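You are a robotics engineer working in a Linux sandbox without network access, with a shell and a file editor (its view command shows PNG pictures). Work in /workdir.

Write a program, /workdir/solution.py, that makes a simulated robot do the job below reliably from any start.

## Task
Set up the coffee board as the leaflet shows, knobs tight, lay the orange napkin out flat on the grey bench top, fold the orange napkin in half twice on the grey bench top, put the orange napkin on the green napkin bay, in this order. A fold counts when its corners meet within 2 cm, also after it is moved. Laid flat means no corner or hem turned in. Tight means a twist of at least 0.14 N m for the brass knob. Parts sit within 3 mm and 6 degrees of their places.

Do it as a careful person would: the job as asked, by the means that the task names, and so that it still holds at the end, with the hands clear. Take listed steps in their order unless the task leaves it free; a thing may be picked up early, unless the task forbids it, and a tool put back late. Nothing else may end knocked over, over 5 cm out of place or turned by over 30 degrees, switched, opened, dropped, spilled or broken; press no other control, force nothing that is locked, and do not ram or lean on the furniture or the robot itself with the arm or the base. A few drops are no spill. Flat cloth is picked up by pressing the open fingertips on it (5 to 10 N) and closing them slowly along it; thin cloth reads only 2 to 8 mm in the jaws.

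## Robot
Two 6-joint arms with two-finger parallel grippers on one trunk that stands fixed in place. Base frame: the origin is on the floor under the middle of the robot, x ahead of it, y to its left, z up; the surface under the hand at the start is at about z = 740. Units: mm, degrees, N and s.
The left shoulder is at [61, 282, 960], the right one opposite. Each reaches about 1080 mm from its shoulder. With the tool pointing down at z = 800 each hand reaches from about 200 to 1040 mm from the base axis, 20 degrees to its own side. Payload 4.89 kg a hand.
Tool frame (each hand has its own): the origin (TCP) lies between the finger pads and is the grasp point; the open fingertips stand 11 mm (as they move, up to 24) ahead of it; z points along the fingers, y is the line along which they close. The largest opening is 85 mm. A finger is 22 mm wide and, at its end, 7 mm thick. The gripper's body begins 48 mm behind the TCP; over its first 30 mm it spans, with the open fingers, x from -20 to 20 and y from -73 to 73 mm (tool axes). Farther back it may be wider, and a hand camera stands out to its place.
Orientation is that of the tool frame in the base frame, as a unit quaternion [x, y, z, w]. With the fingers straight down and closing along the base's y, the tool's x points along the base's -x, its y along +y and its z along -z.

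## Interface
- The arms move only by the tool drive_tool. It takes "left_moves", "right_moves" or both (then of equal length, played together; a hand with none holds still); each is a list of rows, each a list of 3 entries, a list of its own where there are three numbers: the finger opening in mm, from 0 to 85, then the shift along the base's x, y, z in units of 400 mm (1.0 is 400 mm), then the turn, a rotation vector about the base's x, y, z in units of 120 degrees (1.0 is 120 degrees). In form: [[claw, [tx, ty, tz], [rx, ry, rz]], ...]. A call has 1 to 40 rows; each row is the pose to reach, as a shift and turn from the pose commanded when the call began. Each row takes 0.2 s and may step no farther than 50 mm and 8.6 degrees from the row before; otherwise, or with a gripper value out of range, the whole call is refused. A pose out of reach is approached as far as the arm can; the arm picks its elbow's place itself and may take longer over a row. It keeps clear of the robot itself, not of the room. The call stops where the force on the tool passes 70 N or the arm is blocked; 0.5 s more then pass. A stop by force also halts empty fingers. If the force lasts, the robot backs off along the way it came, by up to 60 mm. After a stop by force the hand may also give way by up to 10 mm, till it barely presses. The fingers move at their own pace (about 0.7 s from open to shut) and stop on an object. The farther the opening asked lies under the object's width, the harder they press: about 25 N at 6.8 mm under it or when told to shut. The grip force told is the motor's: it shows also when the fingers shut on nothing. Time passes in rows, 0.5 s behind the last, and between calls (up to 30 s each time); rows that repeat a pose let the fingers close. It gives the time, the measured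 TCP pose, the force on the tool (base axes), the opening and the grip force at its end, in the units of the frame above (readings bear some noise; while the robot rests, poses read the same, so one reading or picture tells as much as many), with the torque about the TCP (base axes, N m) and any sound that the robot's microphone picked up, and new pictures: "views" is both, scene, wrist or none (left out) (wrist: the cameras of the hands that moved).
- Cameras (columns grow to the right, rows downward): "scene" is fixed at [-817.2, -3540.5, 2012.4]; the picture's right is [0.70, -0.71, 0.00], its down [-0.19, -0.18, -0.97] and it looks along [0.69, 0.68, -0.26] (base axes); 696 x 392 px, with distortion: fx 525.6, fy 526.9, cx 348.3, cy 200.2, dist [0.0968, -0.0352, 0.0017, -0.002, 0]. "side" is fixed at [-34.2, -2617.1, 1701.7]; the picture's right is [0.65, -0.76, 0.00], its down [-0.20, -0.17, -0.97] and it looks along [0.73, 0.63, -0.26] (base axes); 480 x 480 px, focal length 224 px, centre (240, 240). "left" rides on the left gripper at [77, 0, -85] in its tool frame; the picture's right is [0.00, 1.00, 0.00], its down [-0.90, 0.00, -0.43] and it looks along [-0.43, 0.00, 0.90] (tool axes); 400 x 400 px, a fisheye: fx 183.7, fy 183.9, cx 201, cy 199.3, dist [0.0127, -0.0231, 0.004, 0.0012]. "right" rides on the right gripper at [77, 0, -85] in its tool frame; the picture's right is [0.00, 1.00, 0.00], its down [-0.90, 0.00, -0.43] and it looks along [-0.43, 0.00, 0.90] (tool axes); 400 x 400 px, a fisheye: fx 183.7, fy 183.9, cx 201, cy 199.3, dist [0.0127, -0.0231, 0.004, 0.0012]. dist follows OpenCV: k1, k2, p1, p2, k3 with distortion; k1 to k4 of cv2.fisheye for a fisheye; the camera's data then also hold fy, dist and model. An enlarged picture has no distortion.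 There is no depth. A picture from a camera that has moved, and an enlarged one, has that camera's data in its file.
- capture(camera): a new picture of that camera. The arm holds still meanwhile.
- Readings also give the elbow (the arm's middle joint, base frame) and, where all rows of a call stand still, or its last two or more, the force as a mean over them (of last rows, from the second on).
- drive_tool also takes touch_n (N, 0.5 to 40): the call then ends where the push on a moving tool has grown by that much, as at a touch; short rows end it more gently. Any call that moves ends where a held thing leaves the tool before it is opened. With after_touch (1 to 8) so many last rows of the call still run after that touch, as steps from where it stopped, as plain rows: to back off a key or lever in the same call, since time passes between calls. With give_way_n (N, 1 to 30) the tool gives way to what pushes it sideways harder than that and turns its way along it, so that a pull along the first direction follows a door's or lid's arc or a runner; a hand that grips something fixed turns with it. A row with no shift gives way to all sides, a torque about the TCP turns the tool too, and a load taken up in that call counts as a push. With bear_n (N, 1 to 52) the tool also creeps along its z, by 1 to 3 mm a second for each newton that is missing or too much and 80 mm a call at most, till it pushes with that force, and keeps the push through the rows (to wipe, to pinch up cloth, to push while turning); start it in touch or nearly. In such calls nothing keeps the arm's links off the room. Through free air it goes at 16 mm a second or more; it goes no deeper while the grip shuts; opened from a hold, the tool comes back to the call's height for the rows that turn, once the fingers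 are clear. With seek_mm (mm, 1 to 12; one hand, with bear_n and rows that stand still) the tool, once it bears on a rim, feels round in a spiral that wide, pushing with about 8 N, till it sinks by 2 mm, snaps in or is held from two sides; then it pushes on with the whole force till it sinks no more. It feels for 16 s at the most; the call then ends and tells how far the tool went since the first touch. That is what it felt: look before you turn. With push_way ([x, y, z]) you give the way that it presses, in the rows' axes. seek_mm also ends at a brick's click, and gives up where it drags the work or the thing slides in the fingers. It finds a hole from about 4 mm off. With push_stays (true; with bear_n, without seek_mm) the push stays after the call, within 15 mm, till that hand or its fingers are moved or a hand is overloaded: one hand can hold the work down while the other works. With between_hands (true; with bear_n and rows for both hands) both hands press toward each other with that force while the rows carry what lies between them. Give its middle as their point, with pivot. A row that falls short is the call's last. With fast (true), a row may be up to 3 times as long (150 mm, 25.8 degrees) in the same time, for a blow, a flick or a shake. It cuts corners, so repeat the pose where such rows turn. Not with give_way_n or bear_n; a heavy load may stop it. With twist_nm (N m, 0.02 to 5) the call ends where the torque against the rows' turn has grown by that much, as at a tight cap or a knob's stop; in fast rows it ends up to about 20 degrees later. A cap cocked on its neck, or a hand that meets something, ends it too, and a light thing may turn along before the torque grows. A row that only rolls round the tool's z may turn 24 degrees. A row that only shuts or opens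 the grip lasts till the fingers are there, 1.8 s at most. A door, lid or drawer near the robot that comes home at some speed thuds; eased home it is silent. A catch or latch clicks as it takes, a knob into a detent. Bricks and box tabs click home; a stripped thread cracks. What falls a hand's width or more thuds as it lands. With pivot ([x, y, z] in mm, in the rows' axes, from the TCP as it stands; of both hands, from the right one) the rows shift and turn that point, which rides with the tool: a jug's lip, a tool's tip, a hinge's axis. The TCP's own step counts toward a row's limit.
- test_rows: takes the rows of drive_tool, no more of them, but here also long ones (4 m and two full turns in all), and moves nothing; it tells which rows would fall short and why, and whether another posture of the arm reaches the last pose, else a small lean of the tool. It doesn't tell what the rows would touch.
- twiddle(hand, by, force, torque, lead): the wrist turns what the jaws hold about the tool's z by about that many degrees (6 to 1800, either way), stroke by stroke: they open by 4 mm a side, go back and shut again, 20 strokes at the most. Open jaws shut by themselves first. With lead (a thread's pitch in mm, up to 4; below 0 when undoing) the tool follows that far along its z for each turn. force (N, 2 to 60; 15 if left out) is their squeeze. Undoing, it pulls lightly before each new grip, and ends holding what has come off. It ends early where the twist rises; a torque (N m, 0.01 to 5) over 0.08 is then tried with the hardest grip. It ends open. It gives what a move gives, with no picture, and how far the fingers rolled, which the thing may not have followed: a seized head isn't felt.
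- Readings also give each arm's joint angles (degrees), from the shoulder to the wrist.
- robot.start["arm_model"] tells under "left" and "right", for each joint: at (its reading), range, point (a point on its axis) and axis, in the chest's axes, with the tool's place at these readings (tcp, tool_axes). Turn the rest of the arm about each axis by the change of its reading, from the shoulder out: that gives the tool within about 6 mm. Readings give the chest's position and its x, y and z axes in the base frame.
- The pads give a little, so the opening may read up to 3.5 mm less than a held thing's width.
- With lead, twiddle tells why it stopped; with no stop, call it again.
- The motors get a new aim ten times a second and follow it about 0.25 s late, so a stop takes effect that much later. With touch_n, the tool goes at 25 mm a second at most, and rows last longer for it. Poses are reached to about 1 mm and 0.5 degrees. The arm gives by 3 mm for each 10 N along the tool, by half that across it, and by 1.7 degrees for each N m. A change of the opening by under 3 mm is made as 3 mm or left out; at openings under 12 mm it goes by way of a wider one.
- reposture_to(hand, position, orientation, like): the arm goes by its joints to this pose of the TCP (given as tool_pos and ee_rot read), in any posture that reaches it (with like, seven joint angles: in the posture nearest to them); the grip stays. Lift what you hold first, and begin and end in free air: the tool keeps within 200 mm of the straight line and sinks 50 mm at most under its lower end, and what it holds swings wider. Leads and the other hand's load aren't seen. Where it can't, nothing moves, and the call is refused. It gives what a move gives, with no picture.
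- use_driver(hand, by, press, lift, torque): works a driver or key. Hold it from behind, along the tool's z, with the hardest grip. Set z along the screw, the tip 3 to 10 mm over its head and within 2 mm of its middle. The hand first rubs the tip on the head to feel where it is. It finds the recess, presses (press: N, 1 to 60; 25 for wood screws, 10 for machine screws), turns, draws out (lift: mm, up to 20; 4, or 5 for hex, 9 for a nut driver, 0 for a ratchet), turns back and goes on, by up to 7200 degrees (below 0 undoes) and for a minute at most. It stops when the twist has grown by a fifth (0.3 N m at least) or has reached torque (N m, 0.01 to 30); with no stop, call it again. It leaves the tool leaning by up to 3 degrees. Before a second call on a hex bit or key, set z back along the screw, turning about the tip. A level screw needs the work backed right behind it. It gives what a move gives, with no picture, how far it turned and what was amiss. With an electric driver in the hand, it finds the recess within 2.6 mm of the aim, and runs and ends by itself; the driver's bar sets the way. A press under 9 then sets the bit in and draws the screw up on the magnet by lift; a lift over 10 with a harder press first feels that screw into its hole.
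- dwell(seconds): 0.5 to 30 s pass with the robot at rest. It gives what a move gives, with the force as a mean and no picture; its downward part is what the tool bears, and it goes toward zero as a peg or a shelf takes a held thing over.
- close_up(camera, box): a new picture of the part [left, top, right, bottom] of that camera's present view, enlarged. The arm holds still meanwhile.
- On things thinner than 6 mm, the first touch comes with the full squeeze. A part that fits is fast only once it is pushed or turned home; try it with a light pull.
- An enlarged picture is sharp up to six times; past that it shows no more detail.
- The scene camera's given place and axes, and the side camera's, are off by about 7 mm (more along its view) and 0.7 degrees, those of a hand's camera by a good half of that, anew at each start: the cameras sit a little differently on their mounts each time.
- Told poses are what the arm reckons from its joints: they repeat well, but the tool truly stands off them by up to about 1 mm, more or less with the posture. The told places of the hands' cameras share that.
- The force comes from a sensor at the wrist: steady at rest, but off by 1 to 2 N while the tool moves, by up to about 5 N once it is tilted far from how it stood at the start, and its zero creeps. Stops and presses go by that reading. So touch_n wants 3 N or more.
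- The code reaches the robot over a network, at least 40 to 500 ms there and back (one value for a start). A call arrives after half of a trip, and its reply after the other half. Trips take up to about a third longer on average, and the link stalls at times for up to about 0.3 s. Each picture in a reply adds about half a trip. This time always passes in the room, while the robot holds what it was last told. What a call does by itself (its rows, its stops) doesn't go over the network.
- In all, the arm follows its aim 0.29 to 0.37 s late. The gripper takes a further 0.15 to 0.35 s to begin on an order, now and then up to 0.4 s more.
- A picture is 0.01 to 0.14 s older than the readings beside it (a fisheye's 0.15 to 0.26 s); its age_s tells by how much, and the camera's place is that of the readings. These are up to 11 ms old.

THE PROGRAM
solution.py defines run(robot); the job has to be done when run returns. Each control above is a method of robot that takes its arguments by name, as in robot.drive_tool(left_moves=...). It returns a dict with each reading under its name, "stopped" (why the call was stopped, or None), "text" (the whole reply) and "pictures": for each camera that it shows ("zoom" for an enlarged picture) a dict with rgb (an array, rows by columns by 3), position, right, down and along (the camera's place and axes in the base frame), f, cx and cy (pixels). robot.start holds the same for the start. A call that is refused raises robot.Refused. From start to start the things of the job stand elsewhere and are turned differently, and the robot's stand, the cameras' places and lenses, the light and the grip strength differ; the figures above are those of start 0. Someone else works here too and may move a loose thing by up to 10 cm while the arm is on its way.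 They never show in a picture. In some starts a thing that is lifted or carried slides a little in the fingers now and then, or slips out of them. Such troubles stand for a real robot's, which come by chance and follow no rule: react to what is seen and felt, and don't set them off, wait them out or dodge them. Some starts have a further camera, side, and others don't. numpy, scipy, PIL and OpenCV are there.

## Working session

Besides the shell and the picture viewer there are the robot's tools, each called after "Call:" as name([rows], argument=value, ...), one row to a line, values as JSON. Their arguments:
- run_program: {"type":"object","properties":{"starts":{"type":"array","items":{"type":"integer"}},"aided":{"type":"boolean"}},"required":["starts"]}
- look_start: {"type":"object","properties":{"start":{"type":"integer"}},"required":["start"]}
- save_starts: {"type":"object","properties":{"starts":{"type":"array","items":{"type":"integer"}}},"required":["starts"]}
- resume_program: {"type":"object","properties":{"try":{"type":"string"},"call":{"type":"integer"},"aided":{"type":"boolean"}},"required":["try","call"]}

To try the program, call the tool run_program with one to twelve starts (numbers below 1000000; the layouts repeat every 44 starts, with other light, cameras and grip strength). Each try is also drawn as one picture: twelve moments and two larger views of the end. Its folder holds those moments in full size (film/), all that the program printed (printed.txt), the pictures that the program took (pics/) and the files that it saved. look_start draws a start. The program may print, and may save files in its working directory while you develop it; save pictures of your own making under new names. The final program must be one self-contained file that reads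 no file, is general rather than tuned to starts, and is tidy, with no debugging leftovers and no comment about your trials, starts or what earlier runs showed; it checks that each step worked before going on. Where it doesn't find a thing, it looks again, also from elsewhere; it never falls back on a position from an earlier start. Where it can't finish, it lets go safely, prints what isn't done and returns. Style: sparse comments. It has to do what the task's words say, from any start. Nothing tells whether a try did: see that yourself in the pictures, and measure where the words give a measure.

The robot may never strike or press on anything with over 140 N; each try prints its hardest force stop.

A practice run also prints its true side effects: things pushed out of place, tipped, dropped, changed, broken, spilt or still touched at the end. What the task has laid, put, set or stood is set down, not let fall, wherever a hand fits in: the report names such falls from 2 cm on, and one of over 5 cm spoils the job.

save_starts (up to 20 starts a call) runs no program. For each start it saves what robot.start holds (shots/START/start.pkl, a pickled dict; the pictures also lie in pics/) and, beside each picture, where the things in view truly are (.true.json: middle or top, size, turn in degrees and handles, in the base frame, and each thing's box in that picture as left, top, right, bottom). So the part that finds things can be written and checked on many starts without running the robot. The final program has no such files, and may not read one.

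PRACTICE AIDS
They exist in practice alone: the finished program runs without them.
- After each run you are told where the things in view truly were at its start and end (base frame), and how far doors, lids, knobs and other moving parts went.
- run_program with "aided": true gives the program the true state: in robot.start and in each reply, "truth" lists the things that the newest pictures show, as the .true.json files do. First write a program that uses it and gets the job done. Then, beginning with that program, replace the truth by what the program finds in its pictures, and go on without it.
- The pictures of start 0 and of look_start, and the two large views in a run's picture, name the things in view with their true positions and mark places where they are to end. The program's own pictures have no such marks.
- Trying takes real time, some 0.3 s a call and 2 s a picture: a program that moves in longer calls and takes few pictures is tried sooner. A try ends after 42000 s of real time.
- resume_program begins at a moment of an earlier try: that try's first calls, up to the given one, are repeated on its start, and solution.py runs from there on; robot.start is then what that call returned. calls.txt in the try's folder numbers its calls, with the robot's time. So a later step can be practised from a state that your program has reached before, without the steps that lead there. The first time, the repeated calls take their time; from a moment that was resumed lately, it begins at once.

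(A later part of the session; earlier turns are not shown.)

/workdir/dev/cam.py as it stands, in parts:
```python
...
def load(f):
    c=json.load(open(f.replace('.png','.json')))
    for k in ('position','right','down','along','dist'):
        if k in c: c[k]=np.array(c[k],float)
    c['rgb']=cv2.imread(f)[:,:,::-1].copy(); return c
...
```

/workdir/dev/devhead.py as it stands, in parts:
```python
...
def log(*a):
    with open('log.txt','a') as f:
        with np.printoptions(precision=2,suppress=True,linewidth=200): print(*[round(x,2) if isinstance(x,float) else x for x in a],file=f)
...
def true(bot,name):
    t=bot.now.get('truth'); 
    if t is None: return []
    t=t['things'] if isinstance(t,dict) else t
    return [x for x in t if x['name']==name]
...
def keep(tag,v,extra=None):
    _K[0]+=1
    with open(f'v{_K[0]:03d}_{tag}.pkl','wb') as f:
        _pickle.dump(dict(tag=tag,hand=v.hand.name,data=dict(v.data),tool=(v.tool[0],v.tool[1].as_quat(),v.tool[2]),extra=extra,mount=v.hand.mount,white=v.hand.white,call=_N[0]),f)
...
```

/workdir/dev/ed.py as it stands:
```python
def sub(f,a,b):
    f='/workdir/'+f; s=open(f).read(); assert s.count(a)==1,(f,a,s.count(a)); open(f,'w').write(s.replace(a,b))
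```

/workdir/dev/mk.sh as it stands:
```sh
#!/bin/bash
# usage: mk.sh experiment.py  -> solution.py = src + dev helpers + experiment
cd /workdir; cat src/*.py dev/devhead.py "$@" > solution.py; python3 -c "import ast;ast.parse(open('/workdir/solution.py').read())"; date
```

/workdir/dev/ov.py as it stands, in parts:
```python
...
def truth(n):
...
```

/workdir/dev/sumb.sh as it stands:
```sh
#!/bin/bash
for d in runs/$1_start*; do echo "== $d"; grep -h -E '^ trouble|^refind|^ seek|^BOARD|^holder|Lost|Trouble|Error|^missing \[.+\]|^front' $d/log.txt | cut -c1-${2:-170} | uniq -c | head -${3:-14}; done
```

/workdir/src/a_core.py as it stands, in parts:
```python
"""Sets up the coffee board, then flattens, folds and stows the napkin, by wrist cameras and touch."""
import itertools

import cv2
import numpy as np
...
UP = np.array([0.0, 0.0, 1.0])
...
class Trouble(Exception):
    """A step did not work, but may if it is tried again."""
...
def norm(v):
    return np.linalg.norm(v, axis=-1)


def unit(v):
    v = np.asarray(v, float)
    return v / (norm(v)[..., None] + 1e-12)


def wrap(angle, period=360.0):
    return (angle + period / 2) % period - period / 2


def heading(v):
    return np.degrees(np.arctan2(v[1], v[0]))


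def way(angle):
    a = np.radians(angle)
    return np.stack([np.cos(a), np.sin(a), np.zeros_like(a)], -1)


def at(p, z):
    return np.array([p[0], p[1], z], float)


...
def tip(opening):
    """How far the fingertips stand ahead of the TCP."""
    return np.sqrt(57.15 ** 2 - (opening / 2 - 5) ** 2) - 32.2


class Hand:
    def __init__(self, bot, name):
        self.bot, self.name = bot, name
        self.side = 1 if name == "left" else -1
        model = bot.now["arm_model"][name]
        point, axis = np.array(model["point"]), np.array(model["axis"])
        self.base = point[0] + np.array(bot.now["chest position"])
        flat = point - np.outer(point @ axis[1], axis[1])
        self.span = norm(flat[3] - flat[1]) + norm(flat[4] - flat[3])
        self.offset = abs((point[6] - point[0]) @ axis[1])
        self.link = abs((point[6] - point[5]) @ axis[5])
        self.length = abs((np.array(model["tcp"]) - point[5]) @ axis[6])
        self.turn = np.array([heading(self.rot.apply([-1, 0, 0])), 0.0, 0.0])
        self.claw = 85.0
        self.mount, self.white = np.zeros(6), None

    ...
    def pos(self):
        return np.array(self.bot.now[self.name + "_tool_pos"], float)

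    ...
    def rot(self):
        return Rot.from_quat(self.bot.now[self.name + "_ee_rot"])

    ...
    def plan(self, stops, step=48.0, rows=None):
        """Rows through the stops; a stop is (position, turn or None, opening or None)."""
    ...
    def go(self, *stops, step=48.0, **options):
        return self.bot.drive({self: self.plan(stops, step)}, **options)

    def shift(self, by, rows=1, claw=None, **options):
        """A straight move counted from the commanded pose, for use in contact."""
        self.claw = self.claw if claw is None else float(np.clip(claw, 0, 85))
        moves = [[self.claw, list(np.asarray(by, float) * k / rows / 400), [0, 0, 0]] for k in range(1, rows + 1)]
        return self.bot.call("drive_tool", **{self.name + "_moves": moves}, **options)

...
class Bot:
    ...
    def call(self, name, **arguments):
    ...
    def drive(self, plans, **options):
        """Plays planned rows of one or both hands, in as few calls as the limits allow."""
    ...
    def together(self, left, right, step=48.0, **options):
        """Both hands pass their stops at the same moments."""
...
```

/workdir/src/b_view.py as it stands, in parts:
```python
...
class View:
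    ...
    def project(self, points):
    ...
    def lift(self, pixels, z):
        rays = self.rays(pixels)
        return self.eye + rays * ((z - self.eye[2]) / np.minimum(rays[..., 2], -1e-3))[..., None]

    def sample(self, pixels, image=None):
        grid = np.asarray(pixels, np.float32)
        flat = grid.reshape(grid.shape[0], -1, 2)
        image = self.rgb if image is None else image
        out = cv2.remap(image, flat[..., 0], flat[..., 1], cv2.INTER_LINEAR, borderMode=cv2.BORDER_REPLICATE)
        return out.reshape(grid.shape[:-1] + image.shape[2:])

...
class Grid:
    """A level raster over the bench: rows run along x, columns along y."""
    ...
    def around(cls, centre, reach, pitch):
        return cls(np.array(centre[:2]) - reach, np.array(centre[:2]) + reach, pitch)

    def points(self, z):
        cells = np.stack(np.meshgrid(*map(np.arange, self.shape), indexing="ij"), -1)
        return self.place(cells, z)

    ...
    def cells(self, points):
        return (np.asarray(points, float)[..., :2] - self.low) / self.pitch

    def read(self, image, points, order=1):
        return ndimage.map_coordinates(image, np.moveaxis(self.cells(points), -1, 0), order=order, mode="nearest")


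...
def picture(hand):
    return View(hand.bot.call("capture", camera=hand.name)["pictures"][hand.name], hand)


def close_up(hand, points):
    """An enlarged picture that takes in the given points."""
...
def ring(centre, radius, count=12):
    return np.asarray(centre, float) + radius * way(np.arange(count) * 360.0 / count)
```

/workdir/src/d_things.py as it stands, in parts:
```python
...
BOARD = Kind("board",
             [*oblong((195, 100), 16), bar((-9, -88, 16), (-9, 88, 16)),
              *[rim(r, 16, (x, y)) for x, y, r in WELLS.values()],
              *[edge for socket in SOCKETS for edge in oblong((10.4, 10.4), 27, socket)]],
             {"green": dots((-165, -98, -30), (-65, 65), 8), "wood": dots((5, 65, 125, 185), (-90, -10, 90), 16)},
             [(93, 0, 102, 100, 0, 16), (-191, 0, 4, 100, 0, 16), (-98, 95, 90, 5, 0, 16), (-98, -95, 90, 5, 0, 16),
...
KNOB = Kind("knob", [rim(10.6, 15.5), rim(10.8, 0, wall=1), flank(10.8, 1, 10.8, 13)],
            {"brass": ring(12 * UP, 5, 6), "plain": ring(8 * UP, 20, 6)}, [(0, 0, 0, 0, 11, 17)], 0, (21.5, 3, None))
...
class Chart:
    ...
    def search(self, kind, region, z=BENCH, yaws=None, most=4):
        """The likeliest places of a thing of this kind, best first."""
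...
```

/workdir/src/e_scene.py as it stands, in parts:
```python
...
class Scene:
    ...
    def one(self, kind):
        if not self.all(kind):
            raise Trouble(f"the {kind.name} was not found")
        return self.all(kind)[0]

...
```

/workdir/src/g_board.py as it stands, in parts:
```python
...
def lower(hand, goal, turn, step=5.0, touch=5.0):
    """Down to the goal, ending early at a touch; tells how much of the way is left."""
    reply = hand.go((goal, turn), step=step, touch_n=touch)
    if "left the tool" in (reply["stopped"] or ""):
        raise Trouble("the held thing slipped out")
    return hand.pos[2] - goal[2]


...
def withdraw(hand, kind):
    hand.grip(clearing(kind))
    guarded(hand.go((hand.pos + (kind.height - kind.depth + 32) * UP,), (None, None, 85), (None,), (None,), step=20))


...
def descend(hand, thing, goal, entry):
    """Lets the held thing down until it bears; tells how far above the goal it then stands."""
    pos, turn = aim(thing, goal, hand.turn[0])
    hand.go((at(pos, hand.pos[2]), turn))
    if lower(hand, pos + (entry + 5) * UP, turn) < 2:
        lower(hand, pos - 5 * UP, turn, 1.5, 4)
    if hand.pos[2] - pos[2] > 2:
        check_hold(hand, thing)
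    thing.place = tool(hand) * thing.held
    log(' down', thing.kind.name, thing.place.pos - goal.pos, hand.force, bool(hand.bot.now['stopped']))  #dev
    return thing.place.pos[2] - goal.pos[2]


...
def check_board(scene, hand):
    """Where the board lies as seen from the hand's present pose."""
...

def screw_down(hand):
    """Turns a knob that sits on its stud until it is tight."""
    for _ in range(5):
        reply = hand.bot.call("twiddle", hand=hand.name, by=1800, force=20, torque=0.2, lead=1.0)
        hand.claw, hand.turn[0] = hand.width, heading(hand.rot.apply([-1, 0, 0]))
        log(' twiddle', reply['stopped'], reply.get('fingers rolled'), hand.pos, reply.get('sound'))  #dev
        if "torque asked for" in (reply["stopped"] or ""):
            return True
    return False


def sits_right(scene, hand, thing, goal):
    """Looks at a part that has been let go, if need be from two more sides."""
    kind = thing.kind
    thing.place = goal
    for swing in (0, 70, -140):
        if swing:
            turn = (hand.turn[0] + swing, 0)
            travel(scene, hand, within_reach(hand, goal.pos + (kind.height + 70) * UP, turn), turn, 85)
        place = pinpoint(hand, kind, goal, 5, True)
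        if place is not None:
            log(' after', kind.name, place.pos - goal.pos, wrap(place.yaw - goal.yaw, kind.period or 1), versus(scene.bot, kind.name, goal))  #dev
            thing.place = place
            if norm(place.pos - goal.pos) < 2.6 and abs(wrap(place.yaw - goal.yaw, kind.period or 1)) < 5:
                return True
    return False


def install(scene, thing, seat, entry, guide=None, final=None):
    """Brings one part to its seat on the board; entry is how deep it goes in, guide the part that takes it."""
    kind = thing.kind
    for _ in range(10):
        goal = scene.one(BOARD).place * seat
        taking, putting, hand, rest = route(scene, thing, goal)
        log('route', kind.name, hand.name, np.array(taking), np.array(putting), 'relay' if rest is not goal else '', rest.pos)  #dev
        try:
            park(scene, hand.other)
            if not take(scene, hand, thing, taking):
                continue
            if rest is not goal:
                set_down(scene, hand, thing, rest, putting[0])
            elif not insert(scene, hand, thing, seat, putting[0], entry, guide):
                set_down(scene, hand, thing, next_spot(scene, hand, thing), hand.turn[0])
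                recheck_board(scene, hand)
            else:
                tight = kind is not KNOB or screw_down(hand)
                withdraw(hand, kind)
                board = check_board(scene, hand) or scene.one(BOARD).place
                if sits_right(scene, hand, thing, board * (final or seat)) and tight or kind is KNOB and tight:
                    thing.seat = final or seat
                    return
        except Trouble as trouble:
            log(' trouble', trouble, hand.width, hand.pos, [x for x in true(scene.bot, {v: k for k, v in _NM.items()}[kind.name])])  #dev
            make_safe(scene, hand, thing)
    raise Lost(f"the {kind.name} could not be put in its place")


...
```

```bash
cd /workdir; dev/sumb.sh 017 150 8; echo; grep -A32 "route bridge" runs/017_start9/log.txt | grep -v "check " | cut -c1-200 | head -44; grep -h "^ guide" runs/017_start{4,35,0,5,6,11}/log.txt | awk '{$1="";printf "%s;",$0}'
```

```text
== runs/017_start0
      1 front [np.float64(471.0), np.float64(471.0), np.float64(470.0)] t 80.4
      1  trouble a move was stopped: stopped in row 1 (left hand): the held thing left the tool; the commanded pose is now the measured one 50.0 [648.6 606.9 
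      1 BOARD DONE 797.2
== runs/017_start11
      1 front [np.float64(421.0), np.float64(421.0), np.float64(421.0)] t 135.3
      1  seek -2.27 None [1.7 1.3 7.3]
      1  seek -2.28 None [2.2 0.8 6.8]
      1 BOARD DONE 952.2
== runs/017_start35
      1 front [np.float64(421.0), np.float64(421.0), np.float64(421.0)] t 109.1
      1 refind post
      1  seek -0.09 stopped in row 2 (left hand): it sank and bears again, or is held from two sides; the commanded pose is now the measured one [ 0.5 -0.1  1
      1 BOARD DONE 912.0
== runs/017_start4
      1 front [np.float64(522.0), np.float64(521.0), np.float64(522.0)] t 82.6
      1  trouble a move was stopped: stopped in row 7 (right hand): the held thing left the tool; the commanded pose is now the measured one 60.3 [951.3 -88.6
      1 refind bridge
      1  seek -0.28 None [3.2 0.7 5.1]
      1 BOARD DONE 884.1
== runs/017_start5
      1 front [np.float64(472.0), np.float64(471.0), np.float64(472.0)] t 95.3
      1 BOARD DONE 889.6
== runs/017_start6
      1 front [np.float64(471.0), np.float64(470.0), np.float64(471.0)] t 104.2
      1 BOARD DONE 875.5
== runs/017_start9
      1 front [np.float64(471.0), np.float64(471.0), np.float64(471.0)] t 90.4
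      1 refind knob
      1 missing ['knob']
      1     raise Lost(f"the {thing.kind.name} is not to be found upright on the bench")
      1 <run_path>.Lost: the knob is not to be found upright on the bench

route bridge left [-49.92   0.  ] [87.19  0.  ]  [804.28 286.44 858.  ]
 seen bridge [815.91  41.92 740.  ] moved [-0.54  0.19  0.  ] [err [-1.1, -0.1, 0.0] yaw 0.1 truetilt 0]
 gripped bridge 68.0 [0.19 0.08 0.35] [-0.3  0.2  0.6] 20.5
 held bridge 68.0 change [ 0.13  0.08 -0.8 ] [-0.42  0.44  0.  ] 0.74 [err [0.5, -0.3, -0.2] yaw 0.5 truetilt 0]
 board [ 0.01 -0.7   0.19] 0.06 0.04 0.59
 down bridge [-0.29  0.18 -0.9 ] [0.3 0.  1.2] True
 board [-0.17 -0.73  0.2 ] 0.07 0.06 0.73
 after bridge [-0.33 -0.4   0.  ] -0.2 [err [0.2, -0.2, 0.0] yaw 0.3 truetilt 0]
route knob right [75. 30.] [12.19 30.  ] relay [801.  40. 740.]
 seen knob [949.86 -19.59 740.  ] moved [0.3  1.61 0.  ] [err [-0.1, 1.4, 0.0] yaw 76.0 truetilt 0]
 gripped knob 21.6 [0.33 0.12 0.24] [ 1.5 -0.6  2.7] 20.3
 held knob 21.6 change [-0.61 -0.01  1.27] [0.07 0.59 0.12] 0.69 [err [0.1, 0.2, 1.2] yaw 76.5 truetilt 0]
 down knob [0.13 0.57 0.96] [ 1.6 -0.8  1.6] True
route knob left [-3.23  0.  ] [42.19  0.  ]  [807.1  343.87 874.4 ]
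 seen knob [800.7  39.6 740. ] moved [-0.43 -0.97  0.  ] [err [-0.3, -0.4, 0.0] yaw 76.8 truetilt 0]
 gripped knob 22.0 [-0.5  -0.3  -0.06] [ 0.1 -0.3  0.7] 20.1
 held knob 22.0 change [ 0.66  0.47 -1.09] [-0.09 -0.43 -0.  ] 0.82 [err [1.0, -0.5, -0.7] yaw 76.2 truetilt 0]
 board [-0.05 -0.23  0.48] 0.08 0.13 0.72
 guide [ 0.39 -0.72  0.  ] 0.99
 down knob [-0.21  0.44 -1.49] [-0.1  0.3  1.3] True
 twiddle None 1090.0 [807.9 342.  898.7] None
 twiddle None 900.0 [808.5 341.7 896.2] None
 twiddle the twist at the wrist rose to the torque asked for 199.0 [808.7 342.4 896. ] None
 board [ 0.05 -0.8   0.06] 0.06 0.02 0.78
 after knob [-0.05 -0.06  0.  ] 0.0 [err [0.2, 0.1, 0.0] yaw 7.2 truetilt 0]
route knob right [0. 0.] [12.19  0.  ] relay [ 701. -200.  740.]
 seen knob [ 878.11 -172.81  740.  ] moved [0.26 0.39 0.  ] [err [0.1, 0.2, 0.0] yaw 4.0 truetilt 0]
 [-0.1 -0.89 0. ] 0.95; [ 0.33 -1. 0. ] 0.77; [2.1 0.93 0. ] 0.89; [-0.11 -0.25 0. ] 0.51; [-0.09 0.32 0. ] 0.63; [ 0.12 -0.31 0. ] 0.95; [-0.03 0.28 0. ] 0.93; [0.52 0.53 0. ] 0.56; [-0.09 0.47 0. ] 0.78; [-0.18 -0.24 0. ] 0.95; [0.86 0.01 0. ] 0.97; [-0.29 0.3 0. ] 0.48; [-0.19 0.25 0. ] 0.64; [0.3 0.19 0. ] 0.81; [3.7 0.11 0. ] 1.0; [0.86 0.13 0. ] 0.5; [-1.02 0.37 0. ] 0.69; [-0.11 -0.21 0. ] 1.0; [ 2.09 -0.22 0. ] 1.0; [ 0.81 -0.66 0. ] 0.51; [-0.24 0.91 0. ] 0.64; [-0.12 0.05 0. ] 0.92; [ 0.27 -0.24 0. ] 0.95; [ 0.26 -0.72 0. ] 0.38; [0.01 0.51 0. ] 0.64;
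```

```bash
cd /workdir && grep -A200 "route knob right \[0" runs/017_start9/log.txt | grep -v "check " | cut -c1-190 | sed -n 5,44p; echo; grep -h -B3 -A3 "trouble" runs/017_start{0,4}/log.txt | cut -c1-420; grep -h -B4 -A2 "seek" runs/017_start{11,4}/log.txt | cut -c1-160
```

```text
 down knob [0.05 0.29 0.22] [ 0.1 -0.4  0.8] True
route knob left [12.07  0.  ] [-47.81   0.  ]  [801.46 229.01 874.4 ]
 seen knob [ 700.3  -200.36  740.  ] moved [-0.75 -0.65  0.  ] [err [-0.7, -0.4, 0.0] yaw 4.1 truetilt 0]
 gripped knob 22.0 [-0.   -0.64 -0.46] [0.4 0.1 1. ] 20.4
 held knob 22.0 change [ 0.3  -0.49 -0.25] [-0.23 -0.17 -0.  ] 0.79 [err [-0.4, -0.6, 0.2] yaw 4.3 truetilt 0]
 board [ 0.45 -1.11  0.44] -0.01 0.14 0.71
 guide [-0.3   0.13  0.  ] 1.0
 down knob [-0.12 -0.11 -0.36] [0.7 0.3 1.6] True
 twiddle None 1010.0 [802.6 226.7 898.9] None
 twiddle None 900.0 [802.1 226.8 897.9] None
 twiddle it turns too hard, or the strokes slip, at about 0.19 N m 258.0 [802.2 226.9 897.6] None
 twiddle None 970.0 [801.3 227.7 897.4] None
 twiddle it turns too hard, or the strokes slip, at about 0.17 N m 215.0 [800.5 228.5 897.4] None
 board [ 0.23 -0.97  0.17] 0.02 0.11 0.77
 after knob [-0.84  0.    0.  ] 0.0 [err [0.8, 0.1, 0.0] yaw -32.8 truetilt 0]
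route knob left [-2.79  0.  ] [-47.81   0.  ]  [801.46 229.01 874.4 ]
 seen knob [801.19 227.56 868.  ] moved [ 0.28 -0.5   0.  ] [err [0.2, -0.4, 0.0] yaw -32.8 truetilt 0]
 gripped knob 21.6 [0.11 0.54 0.64] [0.8 0.4 1.1] 20.2
 held knob 21.6 change [ 0.13  0.18 -2.83] [0.62 0.25 0.  ] 0.69 [err [-0.4, 0.3, -2.3] yaw -32.4 truetilt 1]
 board [ 0.25 -1.62  0.42] -0.12 0.16 0.77
 guide [1.72 0.35 0.  ] 0.8
 held knob 21.6 change [ 0.45  0.3  -2.38] [ 0.27 -0.58  0.01] 0.77 [err [0.8, -0.1, -2.3] yaw -31.8 truetilt 1]
 down knob [ 0.7   0.23 10.32] [0.8 0.9 1.6] False
 held knob 22.0 change [ 0.67  0.07 -1.99] [ 0.29 -1.04 -0.  ] 0.8 [err [0.1, 0.8, 0.4] yaw -24.7 truetilt 11]
 board [-0.33 -0.04  0.18] 0.04 0.13 0.84
 guide [ 1.76 -0.14  0.  ] 0.67
 down knob [ 0.61 -0.26 -2.09] [0.5 0.6 1.3] True
 twiddle the grip shut on nothing 110.0 [802.6 226.4 899.6] None
 twiddle the jaws are shut, and hold nothing 0.0 [802.6 226.3 899.6] None
 twiddle the jaws are shut, and hold nothing 0.0 [802.6 226.4 899.6] None
 twiddle the jaws are shut, and hold nothing 0.0 [802.6 226.3 899.6] None
 twiddle the jaws are shut, and hold nothing 0.0 [802.6 226.4 899.6] None
 board [-0.55 -0.12 -0.19] -0.06 0.08 0.89
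route knob left [12.01  0.  ] [-2.93  0.  ]  [801.39 227.31 874.4 ]
refind knob
missing ['knob']
TROUBLE Traceback (most recent call last):
  File "solution.py", line 1364, in run
    set_up_board(sc)
    ~~~~~~~~~~~~^^^^

   check mug [648.73 606.82 740.  ] 141.7 0.84 0.62
 seen mug [648.73 606.82 740.  ] moved [-0.38 -0.03  0.  ] [err [-0.8, -0.9, 0.0] yaw -0.3 truetilt 0]
 gripped mug 57.5 [ 0.17 -0.12  0.03] [0.3 0.4 0.1] 24.3
 trouble a move was stopped: stopped in row 1 (left hand): the held thing left the tool; the commanded pose is now the measured one 50.0 [648.6 606.9 832.6] [{'name': 'enamel mug', 'centre': [649.0, 608.0, 770.0], 'size': [58.0, 79.0, 60.0], 'yaw': 154.0, 'tilt': 0, 'foot_top_z': [740.0, 800.0]}]
route mug left [-73.31   0.  ] [52.01  0.  ]  [801.34 169.7  748.  ]
   check mug [643.63 598.11 740.  ] -78.0 0.81 0.76
 seen mug [643.63 598.11 740.  ] moved [-4.97 -8.79  0.  ] [err [-0.8, -0.5, 0.0] yaw -52.0 truetilt 0]
--
   check bridge [ 995.88 -164.53  740.  ] 57.9 0.96 0.73
 seen bridge [ 995.88 -164.53  740.  ] moved [ 0.   -0.08  0.  ] [err [-0.1, -0.5, 0.0] yaw -0.1 truetilt 0]
 gripped bridge 68.1 [-0.08  0.15  0.54] [-0.2  0.6 -0.4] 36.3
 trouble a move was stopped: stopped in row 7 (right hand): the held thing left the tool; the commanded pose is now the measured one 60.3 [951.3 -88.6 958.5] [{'name': 'stand bridge', 'centre': [998.0, -164.0, 745.0], 'size': [140.0, 68.0, 10.0], 'yaw': -123.0, 'tilt': 0, 'foot_top_z': [740.0, 750.0]}]
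route bridge right [57.86 30.  ] [89.29 30.  ]  [830.35 155.5  858.  ]
   check bridge [954.85 -97.46 740.  ] 56.6 0.12 0.0
refind bridge
 board [-0.6   0.23  0.05] -0.07 0.04 0.92
 held post 14.0 change [-0.79  0.5  -0.47] [0.21 0.55 0.11] 0.86 [err [-0.9, 0.5, -0.3] yaw 0.2 truetilt 0]
 down post [-1.36  0.16 16.72] [-0.7  1.3 -0.9] False
 held post 14.0 change [-0.85  0.6  -0.43] [0.27 0.58 0.14] 0.64 [err [-0.1, -0.3, -2.3] yaw -0.7 truetilt 0]
 seek -2.27 None [1.7 1.3 7.3]
 board [-2.31  0.64  0.25] 0.09 0.05 0.92
   check post [755.55 366.73 748.  ] -92.0 0.87 0.01
--
 board [ 0.53 -0.33 -0.15] 0.05 0.04 0.83
 held post 14.0 change [-1.03  0.12 -1.17] [0.25 0.89 0.12] 0.84 [err [-0.5, -0.0, -1.0] yaw 0.9 truetilt 0]
 down post [-1.31  0.31 15.99] [ 0.3 -0.7  0.2] False
 held post 14.0 change [ 0.38  0.61 -0.26] [ 0.37 -0.    0.21] 0.68 [err [1.2, 0.6, -2.3] yaw -0.0 truetilt 1]
 seek -2.28 None [2.2 0.8 6.8]
 board [-0.49  1.09  0.23] -0.23 0.11 0.84
   check post [750.77 252.65 748.  ] -92.8 0.9 0.21
--
 guide [-0.09  0.32  0.  ] 0.63
 held lid 13.5 change [-0.06  0.19 -2.1 ] [ 0.4 -0.  -0. ] 0.86 [err [-0.8, 0.2, 0.8] yaw 83.2 truetilt 1]
 down lid [0.5  0.86 5.11] [ 0.6  0.5 -1.5] False
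 held lid 13.5 change [-0.38  0.17  0.41] [-0.01  0.22  0.  ] 0.84 [err [-1.1, 0.6, 0.4] yaw 77.0 truetilt 0]
 seek -0.28 None [3.2 0.7 5.1]
 board [-0.22 -0.09  0.4 ] 0.01 0.03 0.62
   check lid [725.11 217.46 781.7 ] -90.7 0.87 0.0
```

```bash
cd /workdir && cat > /tmp/e.py <<'E'
exec(open('/workdir/dev/ed.py').read())
G='src/g_board.py'
s=open('/workdir/'+G).read()
def block(s,start,end,new):
    i=s.index(start); j=s.index(end,i); return s[:i]+new+s[j:]
s=block(s,'def screw_down(','def sits_right(','''def screw_down(hand):
    """Turns a knob that sits on its stud until it is tight."""
    for _ in range(7):
        reply = hand.bot.call("twiddle", hand=hand.name, by=1800, force=20, torque=0.2, lead=1.0)
        hand.claw, hand.turn[0] = hand.width, heading(hand.rot.apply([-1, 0, 0]))
        log(' twiddle', reply['stopped'], reply.get('fingers rolled'), hand.pos, reply.get('sound'))  #dev
        said = reply["stopped"] or ""
        twist = re.search(r"about (\\d+\\.\\d+) N m", said)
        if "torque asked for" in said or twist and float(twist[1]) > 0.165:
            return
        if "nothing" in said:
            raise Trouble("the knob came off its stud")
    print("Not confirmed: one knob did not reach the full twist.")


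''')
s=block(s,'                tight = kind is not KNOB','                    thing.seat','''                if kind is KNOB:
                    screw_down(hand)
                withdraw(hand, kind)
                board = check_board(scene, hand) or scene.one(BOARD).place
                if sits_right(scene, hand, thing, board * (final or seat)) or kind is KNOB:
''')
s=block(s,'    if lower(hand, pos + (entry + 5) * UP, turn) < 2:','    if hand.pos[2] - pos[2] > 2','''    if lower(hand, pos + (entry + 5) * UP, turn) < 2:
        for _ in range(3):
            if entry and norm((hand.pos - pos)[:2]) > 0.35:
                hand.shift(at(pos - hand.pos, 0), 2)
        lower(hand, pos - 5 * UP, turn, 1.5, 4)
''')
open('/workdir/'+G,'w').write(s)
sub('src/a_core.py','import itertools\n','import itertools\nimport re\n')
E
python3 /tmp/e.py
ls runs/01[0-3]*/s0*.png | wc -l; ls runs/010_start14 runs/011_start0 runs/013_start12 | head -60 | tr '\n' ' '; grep -l "v[0-3] i" runs/*/log.txt; cat dev/mg.py dev/mont.py
```

```text
20
runs/010_start14: calls.txt film film.png log.txt pics printed.txt s01.png s02.png s03.png s04.png solution.py trace.txt  runs/011_start0: calls.txt film film.png pics printed.txt solution.py trace.txt truth.json v001_board.pkl v002_whole.pkl v003_board.pkl v004_board.pkl v005_board.pkl v006_board.pkl v007_socket.pkl v008_socket.pkl v009_front.pkl v010_front.pkl v011_leafwide.pkl v012_leaf.pkl v013_leaf.pkl v014_leaf.pkl v015_leaf.pkl v016_dripper.pkl v017_dripper.pkl v018_filter.pkl v019_filter.pkl v020_mug.pkl v021_mug.pkl v022_pot.pkl v023_pot.pkl v024_pot.pkl v025_pot.pkl v026_glass.pkl v027_glass.pkl v028_lid.pkl v029_lid.pkl v030_board.pkl v031_whole.pkl v032_board.pkl v033_board.pkl v034_board.pkl v035_board.pkl v036_socket.pkl v037_socket.pkl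 import sys, cv2, numpy as np
def montage(files,out,cols=4,rot=False,size=None):
    ims=[cv2.imread(f) if isinstance(f,str) else f for f in files]
    if rot: ims=[i[::-1,::-1] for i in ims]
    if size: ims=[cv2.resize(i,(size,int(size*i.shape[0]/i.shape[1])),interpolation=cv2.INTER_AREA if size<i.shape[1] else cv2.INTER_CUBIC) for i in ims]
    H=max(i.shape[0] for i in ims);W=max(i.shape[1] for i in ims)
    cols=min(cols,len(ims));rows=(len(ims)+cols-1)//cols
    M=np.zeros((rows*H,cols*W,3),np.uint8)
    for k,i in enumerate(ims): M[k//cols*H:k//cols*H+i.shape[0],k%cols*W:k%cols*W+i.shape[1]]=i
    cv2.imwrite(out,M)
if __name__=='__main__':
    import argparse
    a=argparse.ArgumentParser();a.add_argument('f',nargs='+');a.add_argument('-c',type=int,default=4);a.add_argument('-r',action='store_true');a.add_argument('-s',type=int);a.add_argument('-o',default='/workdir/dev/m.png')
    a=a.parse_args();montage(a.f,a.o,a.c,a.r,a.s)
import pickle, numpy as np, cv2
for k in range(0,12,4):
    rows=[]
    for cam in ['right','left']:
        rows.append(np.hstack([pickle.load(open(f'shots/{n}/start.pkl','rb'))['pictures'][cam]['rgb'] for n in range(k,k+4)]))
    cv2.imwrite(f'dev/m{k}.png',np.vstack(rows)[:,:,::-1])
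```

```bash
cd /workdir && ls -d runs/*/ | tr '\n' ' '; echo; for d in runs/00*; do n=$(ls $d/s0*.png 2>/dev/null | wc -l); [ $n -gt 0 ] && echo -n "$d:$n "; done; echo; python3 dev/mg.py runs/010_start{14,21,31,42}/s0*.png -c 8 -s 200; grep -h -E "^v[0-3]|laid|pinch|STOP" runs/009_start{42,86}/log.txt 2>/dev/null| cut -c1-170 | head -30
```

```text
runs/004_start0/ runs/005_start0/ runs/005_start1/ runs/005_start2/ runs/005_start7/ runs/006_start0/ runs/007_start10/ runs/008_start19/ runs/008_start2/ runs/008_start33/ runs/008_start43/ runs/009_start130/ runs/009_start174/ runs/009_start218/ runs/009_start262/ runs/009_start306/ runs/009_start350/ runs/009_start42/ runs/009_start86/ runs/010_start14/ runs/010_start21/ runs/010_start31/ runs/010_start42/ runs/010_start6/ runs/011_start0/ runs/011_start1/ runs/011_start3/ runs/011_start5/ runs/012_start5/ runs/013_start12/ runs/013_start15/ runs/013_start4/ runs/013_start8/ runs/014_start0/ runs/014_start15/ runs/015_start0/ runs/015_start15/ runs/015_start3/ runs/016_start0/ runs/016_start1/ runs/016_start15/ runs/016_start2/ runs/016_start4/ runs/016_start5/ runs/016_start6/ runs/016_start7/ runs/017_start0/ runs/017_start11/ runs/017_start35/ runs/017_start4/ runs/017_start5/ runs/017_start6/ runs/017_start9/ 
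runs/008_start19:5 runs/008_start2:5 runs/008_start33:5 runs/008_start43:5 runs/009_start130:1 runs/009_start174:1 runs/009_start218:1 runs/009_start262:1 runs/009_start306:1 runs/009_start350:1 runs/009_start42:1 runs/009_start86:1 
  pinch [1.6] [1.6]
  pinch [0.0] [0.0]
  pinch [35.5] [0.0]
  pinch [35.5] [0.0]
  pinch [1.9] [1.5]
  pinch [0.0] [0.0]
  pinch [0.0] [0.0]
  pinch [0.0] [0.0]
```

View /workdir/dev/m.png

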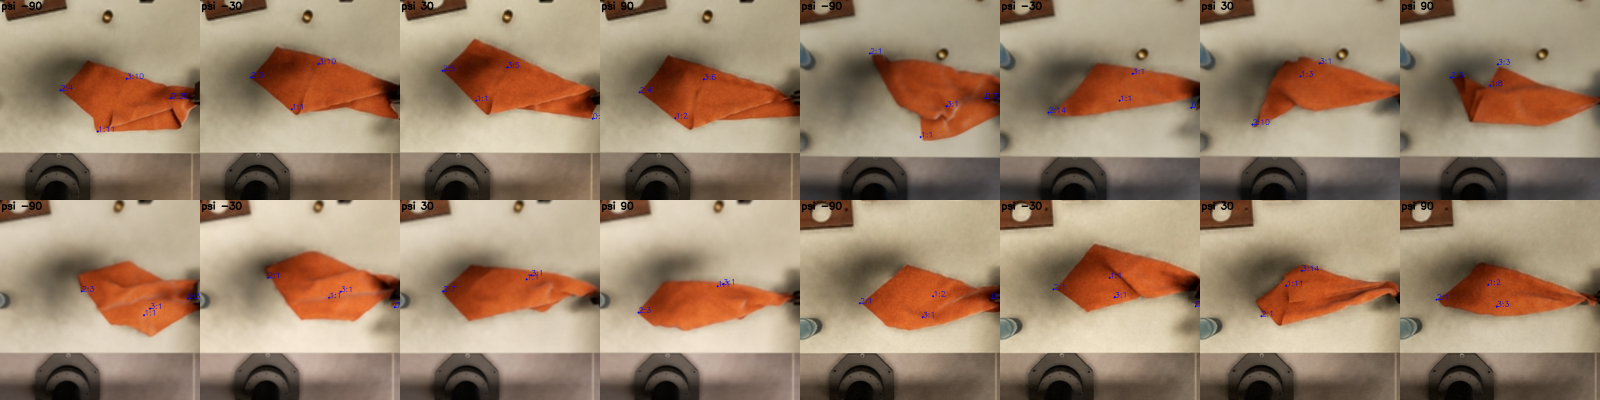

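```bash
cd /workdir && python3 dev/mg.py runs/009_start*/s0*.png runs/008_start{19,2}/s0[1-4].png -c 8 -s 200; cat runs/009_start130/log.txt | cut -c1-150 | head; python3 - <<'E'
import json
t=json.load(open('/workdir/runs/011_start0/truth.json'))
print(str(t)[:200])
E
```

```text
init t 0.0 [[645, 22, 741], [645, -37, 741], [484, -158, 754], [540, -94, 765]] open 0.28 top 790.0 
  pinch [1.7] [0.0]
retry t 15.7 [[660, 24, 741], [647, -41, 741], [487, -157, 760], [545, -103, 765]] open 0.28 top 784.0 
  pinch [7.7] [2.9]
  pinch [0.0] [0.0]
  pinch [0.0] [0.0]
  pinch [0.0] [0.0]
prefix t 57.4 [[708, -238, 741], [571, -239, 753], [517, -160, 741], [600, -176, 740]] open 0.35 top 780.0 
lost
[{'name': 'coffee board', 'centre': [759.0, 265.0, 753.0], 'size': [390.0, 200.0, 27.0], 'yaw': -93.0, 'tilt': 0, 'foot_top_z': [740.0, 767.0]}, {'name': 'stand bridge', 'centre': [826.0, -71.0, 745.0
```

View /workdir/dev/m.png

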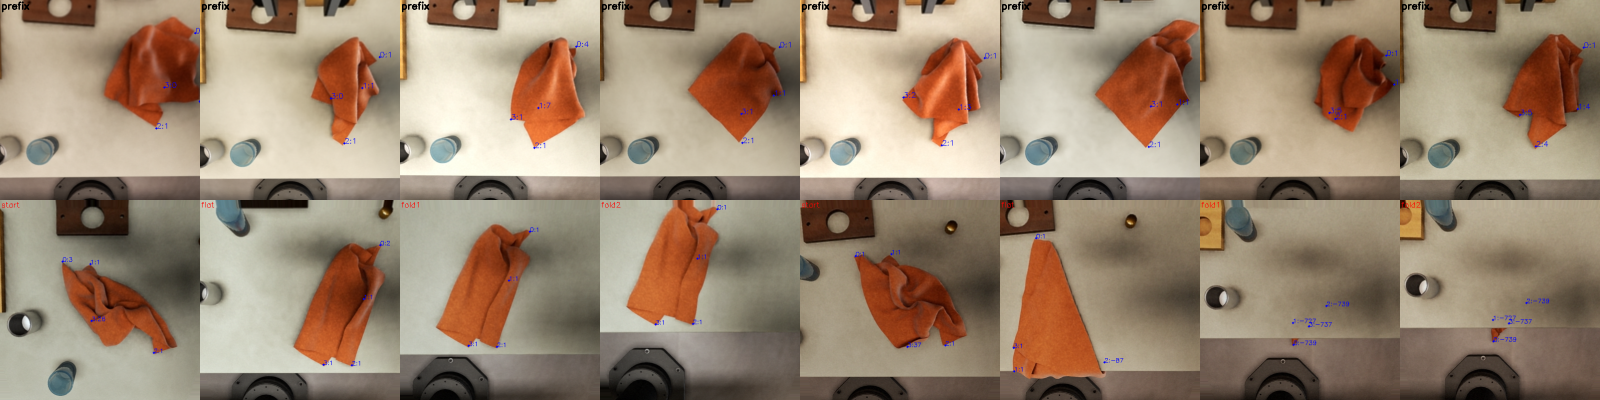

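```bash
cd /workdir && python3 dev/mg.py runs/008_start{33,43}/s0[1-4].png -c 4 -s 380; cut -c1-170 runs/008_start43/log.txt
```

```text
 t 0.0 [[657, 36, 748], [684, -37, 742], [508, -145, 741], [535, -25, 754]] open 0.31 top 796.0 {}
start t 1.8 [[657, 36, 748], [684, -37, 742], [508, -145, 741], [535, -25, 754]] open 0.31 top 796.0 {}
pinch [('right', 0.0, np.float64(766.7))]
r t 12.3 [[709, 7, 757], [689, -56, 741], [508, -146, 741], [536, -25, 748]] open 0.31 top 788.0 {}
pinch [('left', 1.5, np.float64(764.5))]
hang t 24.5 [[403, 30, 1014], [345, -2, 770], [466, -73, 741], [304, 5, 795]] open 0.16 top 1026.0 {}
laid t 29.1 [[687, 31, 765], [452, 44, 743], [458, -63, 741], [470, 92, 741]] open 0.31 top 779.0 {}
flat t 33.3 [[694, 15, 759], [451, 44, 743], [458, -63, 741], [470, 92, 741]] open 0.32 top 780.0 {}
pinch [('left', 4.1, np.float64(767.0)), ('right', 0.0, np.float64(765.6))]
folded t 51.3 [[690, 17, 745], [451, 39, 783], [456, -61, 741], [475, 82, 774]] open 0.3 top 800.0 {}
fold1 t 55.6 [[689, 16, 744], [446, 40, 752], [457, -61, 741], [456, 102, 741]] open 0.33 top 780.0 {}
pinch [('right', 2.8, np.float64(766.8))]
folded2 t 73.8 [[605, -43, 744], [432, 113, 749], [448, 7, 741], [465, 118, 741]] open 0.24 top 780.0 {}
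fold2 t 79.0 [[605, -43, 744], [429, 104, 752], [447, 7, 741], [465, 118, 741]] open 0.25 top 792.0 {}
pinch [('left', 50.0, np.float64(887.7))]
up t 84.7 [[605, -43, 744], [429, 104, 752], [447, 7, 741], [465, 118, 741]] open 0.25 top 792.0 {}
inbay t 92.8 [[605, -43, 744], [429, 104, 752], [447, 7, 741], [465, 118, 741]] open 0.25 top 792.0 {}
bay t 98.3 [[605, -43, 744], [429, 104, 752], [447, 7, 741], [465, 118, 741]] open 0.25 top 792.0 {}
```

View /workdir/dev/m.png

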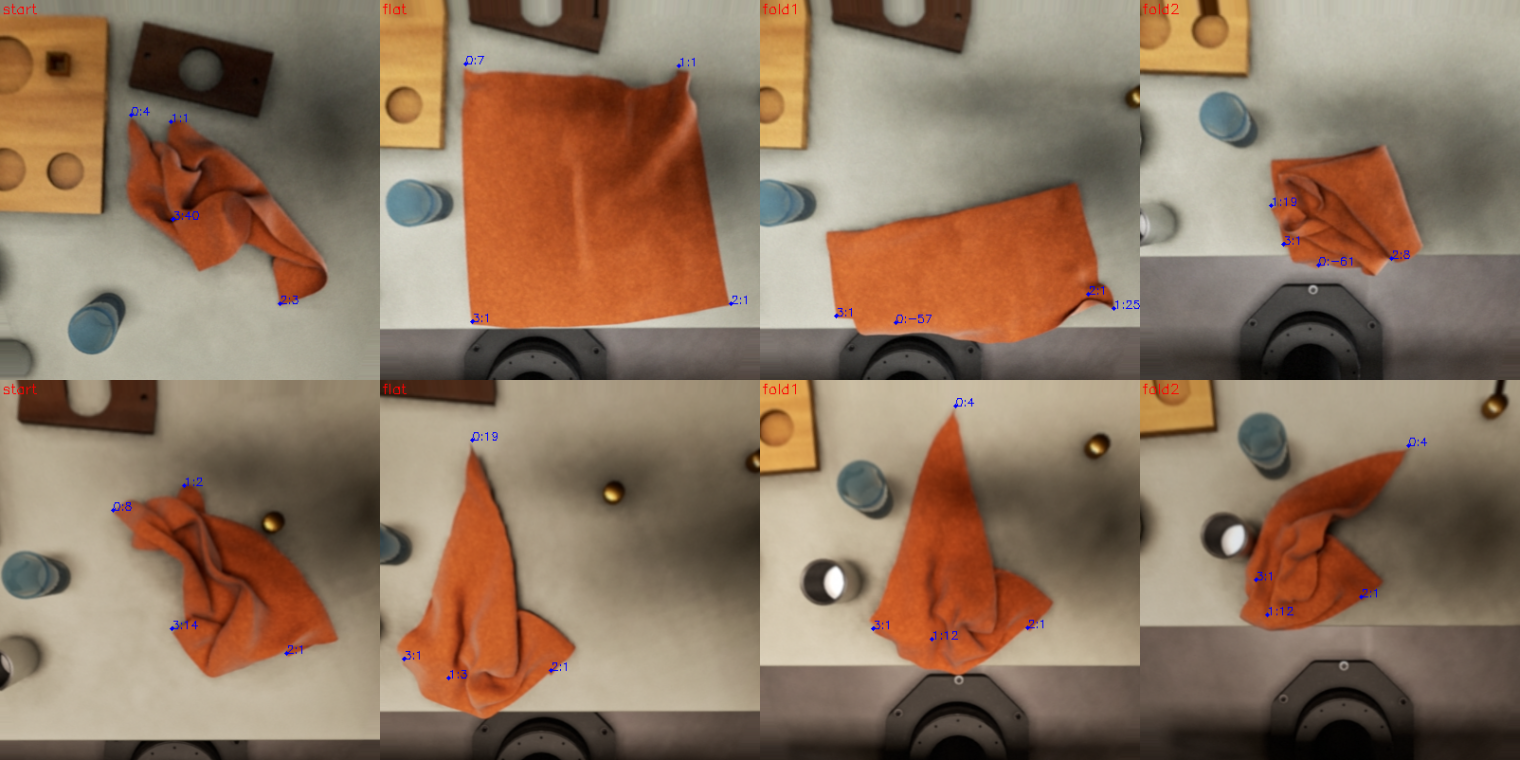

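```bash
cd /workdir && cat runs/008_start33/calls.txt | head -24 | tr '\n' ';'; grep -E "flat|laid" runs/008_start33/log.txt | cut -c1-140
python3 - <<'E'
import pickle
s=pickle.load(open('/workdir/shots/33/start.pkl','rb'))
print(len(repr(s['arm_model'])))
open('/workdir/dev/shim.py','w').write("ARM="+repr(s['arm_model'])+'''
class Shim:
    def __init__(s,robot):
        s.r=robot; st=dict(robot.start); pics={}
        for n in ('left','right'):
            rep=robot.capture(camera=n); st.update(rep); pics[n]=rep['pictures'][n]
        st['pictures']=pics; st.setdefault('arm_model',ARM); s.start=st
    def __getattr__(s,k): return getattr(s.r,k)
def resumed(robot):
    b=Bot(Shim(robot))
    for h in b.hands:
        h.claw=0.0 if h.width<9 else h.width; z=h.rot.apply(UP); h.turn[0]=heading(h.rot.apply([0,1,0]))-90
        h.turn[1]=round(np.degrees(np.arctan2(z@way(h.turn[0]),-z[2])))
    return b
''')
E
cat > dev/cx.py <<'E'
def nap(b,tag=''):
    if not true(b,'orange napkin'): picture(b.right)
    if not true(b,'orange napkin'): picture(b.left)
    t=true(b,'orange napkin')[0]; C=np.array(t['own_corners'],float)
    if tag: log(tag,'t',int(b.now['time']),(C-[0,0,740]).astype(int).tolist(),'sides',norm(C-np.roll(C,-1,0)).round().astype(int).tolist(),'open',t['lies_open'],'top',int(t['top_z']-740))
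    return C
SH=[0]
def save(im,tag):
    cv2.putText(im,tag,(2,20),0,.7,(0,0,0),2); SH[0]+=1; cv2.imwrite(f's{SH[0]:02d}.png',im)
def shot(b,c,tag,reach=190,h=None):
    h=h or b.right
    b.together(*[[(at(k.pos,max(k.pos[2],860)),),((at(c,1030)+[30,0,0]) if k is h else [560,c[1]+k.side*330,960],(0,0),85 if k is h else None),(None,),(None,)] for k in b.hands])
    v=close_up(h,ring(at(c,740),reach)); g=Grid.around(c,reach,reach/200); keep('nap',v)
    im=v.sample(v.project(g.points(741)))[::-1,::-1,::-1].astype(np.uint8).copy()
    C=nap(b,tag)
    for i,p in enumerate(C):
        q=400-g.cells(v.lift(v.project(p),741))[::-1]; q=tuple(int(x) for x in q); cv2.circle(im,q,2,(255,0,0),-1); cv2.putText(im,f'{i}:{int(p[2]-740)}',q,0,.55,(255,0,0))
    save(im,f"{tag} {true(b,'orange napkin')[0]['lies_open']}"); return C
def peek(h,p,tag,r=35):
    v=close_up(h,np.r_[ring(p,r),[p+r*UP]]); save(v.rgb[::-1,::-1,::-1].astype(np.uint8).copy(),tag)
def goto(b,jobs,**k):
    if len(jobs)==2: return b.together(jobs[b.left],jobs[b.right],**k)
    return b.drive({h:h.plan(s,k.pop('step',48)) for h,s in jobs.items()},**k)
def above(b,jobs,op,gap=3):
    goto(b,{h:[(at(h.pos,max(h.pos[2],820)),None,op),(at(p,820),(y,0)),(at(p,742+tip(op)+gap),),(None,)] for h,(p,y) in jobs.items()})
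def rows(b,hs,ws,**k):
    r=b.call('drive_tool',**{h.name+'_moves':[[float(w),[0,0,0],[0,0,0]] for w in ws] for h in hs},**k)
    for h in hs: h.claw=float(ws[-1])
    return r
def pinch(b,jobs,op=36,f=7,by=7):
    above(b,jobs,op); rows(b,jobs,[op]*4+list(np.arange(op-by,0,-by))+[0,0],bear_n=f)
    return [h.width for h in jobs]
def press(h,p,y,f=8,op=0):
    above(h.bot,{h:(p,y)},op); rows(h.bot,[h],[op]*5,bear_n=f,push_stays=True)
def wipe(h,p,q,y,f=3,op=0):
    above(h.bot,{h:(p,y)},op); n=int(norm((q-p)[:2])/12)+1
    h.bot.call('drive_tool',**{h.name+'_moves':[[op,[0,0,0],[0,0,0]]]*4+[[op,list(at(q-p,0)*k/n/400),[0,0,0]] for k in range(1,n+1)]},bear_n=f)
    F=h.force; h.go((at(h.pos,815),)); return F
def ends(C):
    o=np.argsort(-C[:,0]); far=C[o[:2]]; near=C[o[2:]]; return far[np.argsort(-far[:,1])],near[np.argsort(-near[:,1])]
E
cat > dev/c5.py <<'E'
def run(robot):
    b=resumed(robot); L,R=b.hands
    C=nap(b,'init'); c=C.mean(0); far,near=ends(C)
    press(L,near[0]+unit(c-near[0])*70,0); log('press',L.pos,L.force)
    log(wipe(R,c+(far[1]-c)*.3,c+(far[1]-c)*1.15,-45,3)); log(L.force)
    C=shot(b,c,'wipe1'); c=C.mean(0); far,near=ends(C)
    press(R,near[1]+unit(c-near[1])*70,0)
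    log(wipe(L,c+(far[0]-c)*.3,c+(far[0]-c)*1.15,45,3))
    C=shot(b,c,'wipe2'); c=C.mean(0); far,near=ends(C)
    # pinch study at the near right corner, watched by the left hand
    for tag,op,ins,ang in (('rad',30,28,0),('tan',30,28,90),('edge',30,14,0)):
        d=unit(at(c-near[1],0)); p=near[1]+d*ins; y=wrap(heading(d)+90+ang+70,180)-70
        goto(b,{L:[(at(L.pos,860),),(at(p,830)+[0,190,0],(-90,45),85),(at(p,790)+[0,170,0],)]})
        w=pinch(b,{R:(p,y)},op); peek(L,at(p,750),tag); R.go((R.pos+40*UP,),step=15); peek(L,at(p,780),f'{tag} w{w[0]} {R.width}',45); nap(b,f' lifted {tag} {w} {R.width} {R.pos-[0,0,740]}')
        R.go((at(p,768),),step=15); R.go((None,None,op),(None,),(None,),(at(p,820),),step=20); peek(L,at(p,745),tag+' rel',50); nap(b,' released')
        press(L,c+[0,30,0],0); wipe(R,near[1]+d*70,near[1]-d*20,y,3)
        C=shot(b,c,tag+' wiped'); c=C.mean(0); far,near=ends(C)
E
dev/mk.sh dev/shim.py dev/cx.py dev/c5.py
```

```text
1 3.0 s drive_tool;2 3.2 s close_up;3 3.4 s capture;4 5.9 s drive_tool;5 6.1 s close_up;6 6.4 s close_up;7 8.9 s drive_tool;8 13.1 s drive_tool;9 15.9 s drive_tool;10 18.9 s drive_tool;11 22.9 s drive_tool;12 23.9 s drive_tool;13 25.6 s drive_tool;14 29.4 s drive_tool;15 34.1 s drive_tool;16 36.1 s drive_tool;17 38.3 s drive_tool;18 38.5 s close_up;19 38.8 s capture;20 41.6 s drive_tool;21 46.2 s drive_tool;22 50.1 s drive_tool;23 52.1 s drive_tool;24 55.3 s drive_tool;laid t 34.1 [[692, 0, 746], [695, -208, 740], [449, -272, 741], [426, 1, 741]] open 0.85 top 760.0 {}
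flat t 38.3 [[695, 6, 747], [695, -217, 741], [445, -272, 741], [426, 1, 741]] open 0.89 top 758.0 {}
1397
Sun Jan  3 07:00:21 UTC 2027
```

Call:
resume_program(try="008_start33", call=19, aided=true)

```text
start 33: the program ran to its end; ended at 177 s after 64 calls; force stops 0; side effects: none; picture: runs/018_start33/film.png
truly, at the start (base frame, mm): coffee board middle [717.0, 220.0, 753.0], turned -92.0 degrees; stand bridge middle [760.0, -75.0, 745.0], turned -104.0 degrees; coffee dripper middle [544.0, 167.0, 771.0], turned -166.0 degrees; stand post middle [882.0, -116.0, 811.0], turned -68.0 degrees; stand post middle [903.0, -168.0, 811.0], turned -68.0 degrees; mesh filter middle [487.0, 284.0, 762.0], turned -79.0 degrees; enamel mug middle [516.0, 403.0, 770.0], turned -154.0 degrees; sugar pot middle [616.0, 470.0, 760.0], turned -46.0 degrees; milk pot middle [456.0, 127.0, 767.0], turned -27.0 degrees; small water glass middle [509.0, 24.0, 771.0], turned 23.0 degrees; sugar pot lid middle [509.0, 597.0, 752.0], turned 20.0 degrees; brass knob middle [870.0, -314.0, 748.0], turned -109.0 degrees; brass knob middle [663.0, -318.0, 748.0], turned 105.0 degrees; orange napkin middle [619.0, -86.0, 757.0], its own corners [[711.0, -1.0, 744.0], [705.0, -42.0, 741.0], [513.0, -157.0, 743.0], [603.0, -46.0, 780.0]], 27% lying open; grey bench top top [780.0, 50.0, 740.0], turned -90.0 degrees; green napkin bay top [720.0, 318.0, 748.0], turned -92.0 degrees
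truly, at the end (base frame, mm): coffee board middle [717.0, 221.0, 753.0], turned -92.0 degrees; stand bridge middle [760.0, -75.0, 745.0], turned -104.0 degrees; coffee dripper middle [544.0, 167.0, 771.0], turned -166.0 degrees; stand post middle [882.0, -116.0, 811.0], turned -68.0 degrees; stand post middle [903.0, -168.0, 811.0], turned -68.0 degrees; mesh filter middle [487.0, 284.0, 762.0], turned -79.0 degrees; enamel mug middle [516.0, 403.0, 770.0], turned -154.0 degrees; sugar pot middle [616.0, 470.0, 760.0], turned -46.0 degrees; milk pot middle [456.0, 127.0, 767.0], turned -27.0 degrees; small water glass middle [553.0, 38.0, 771.0], turned 123.0 degrees; sugar pot lid middle [509.0, 597.0, 752.0], turned 20.0 degrees; brass knob middle [870.0, -314.0, 748.0], turned -109.0 degrees; brass knob middle [663.0, -318.0, 748.0], turned 105.0 degrees; orange napkin middle [598.0, -266.0, 749.0], its own corners [[753.0, -223.0, 741.0], [659.0, -301.0, 741.0], [409.0, -305.0, 741.0], [638.0, -199.0, 742.0]], 41% lying open; grey bench top top [780.0, 50.0, 740.0], turned -90.0 degrees; green napkin bay top [720.0, 319.0, 748.0], turned -92.0 degrees
```

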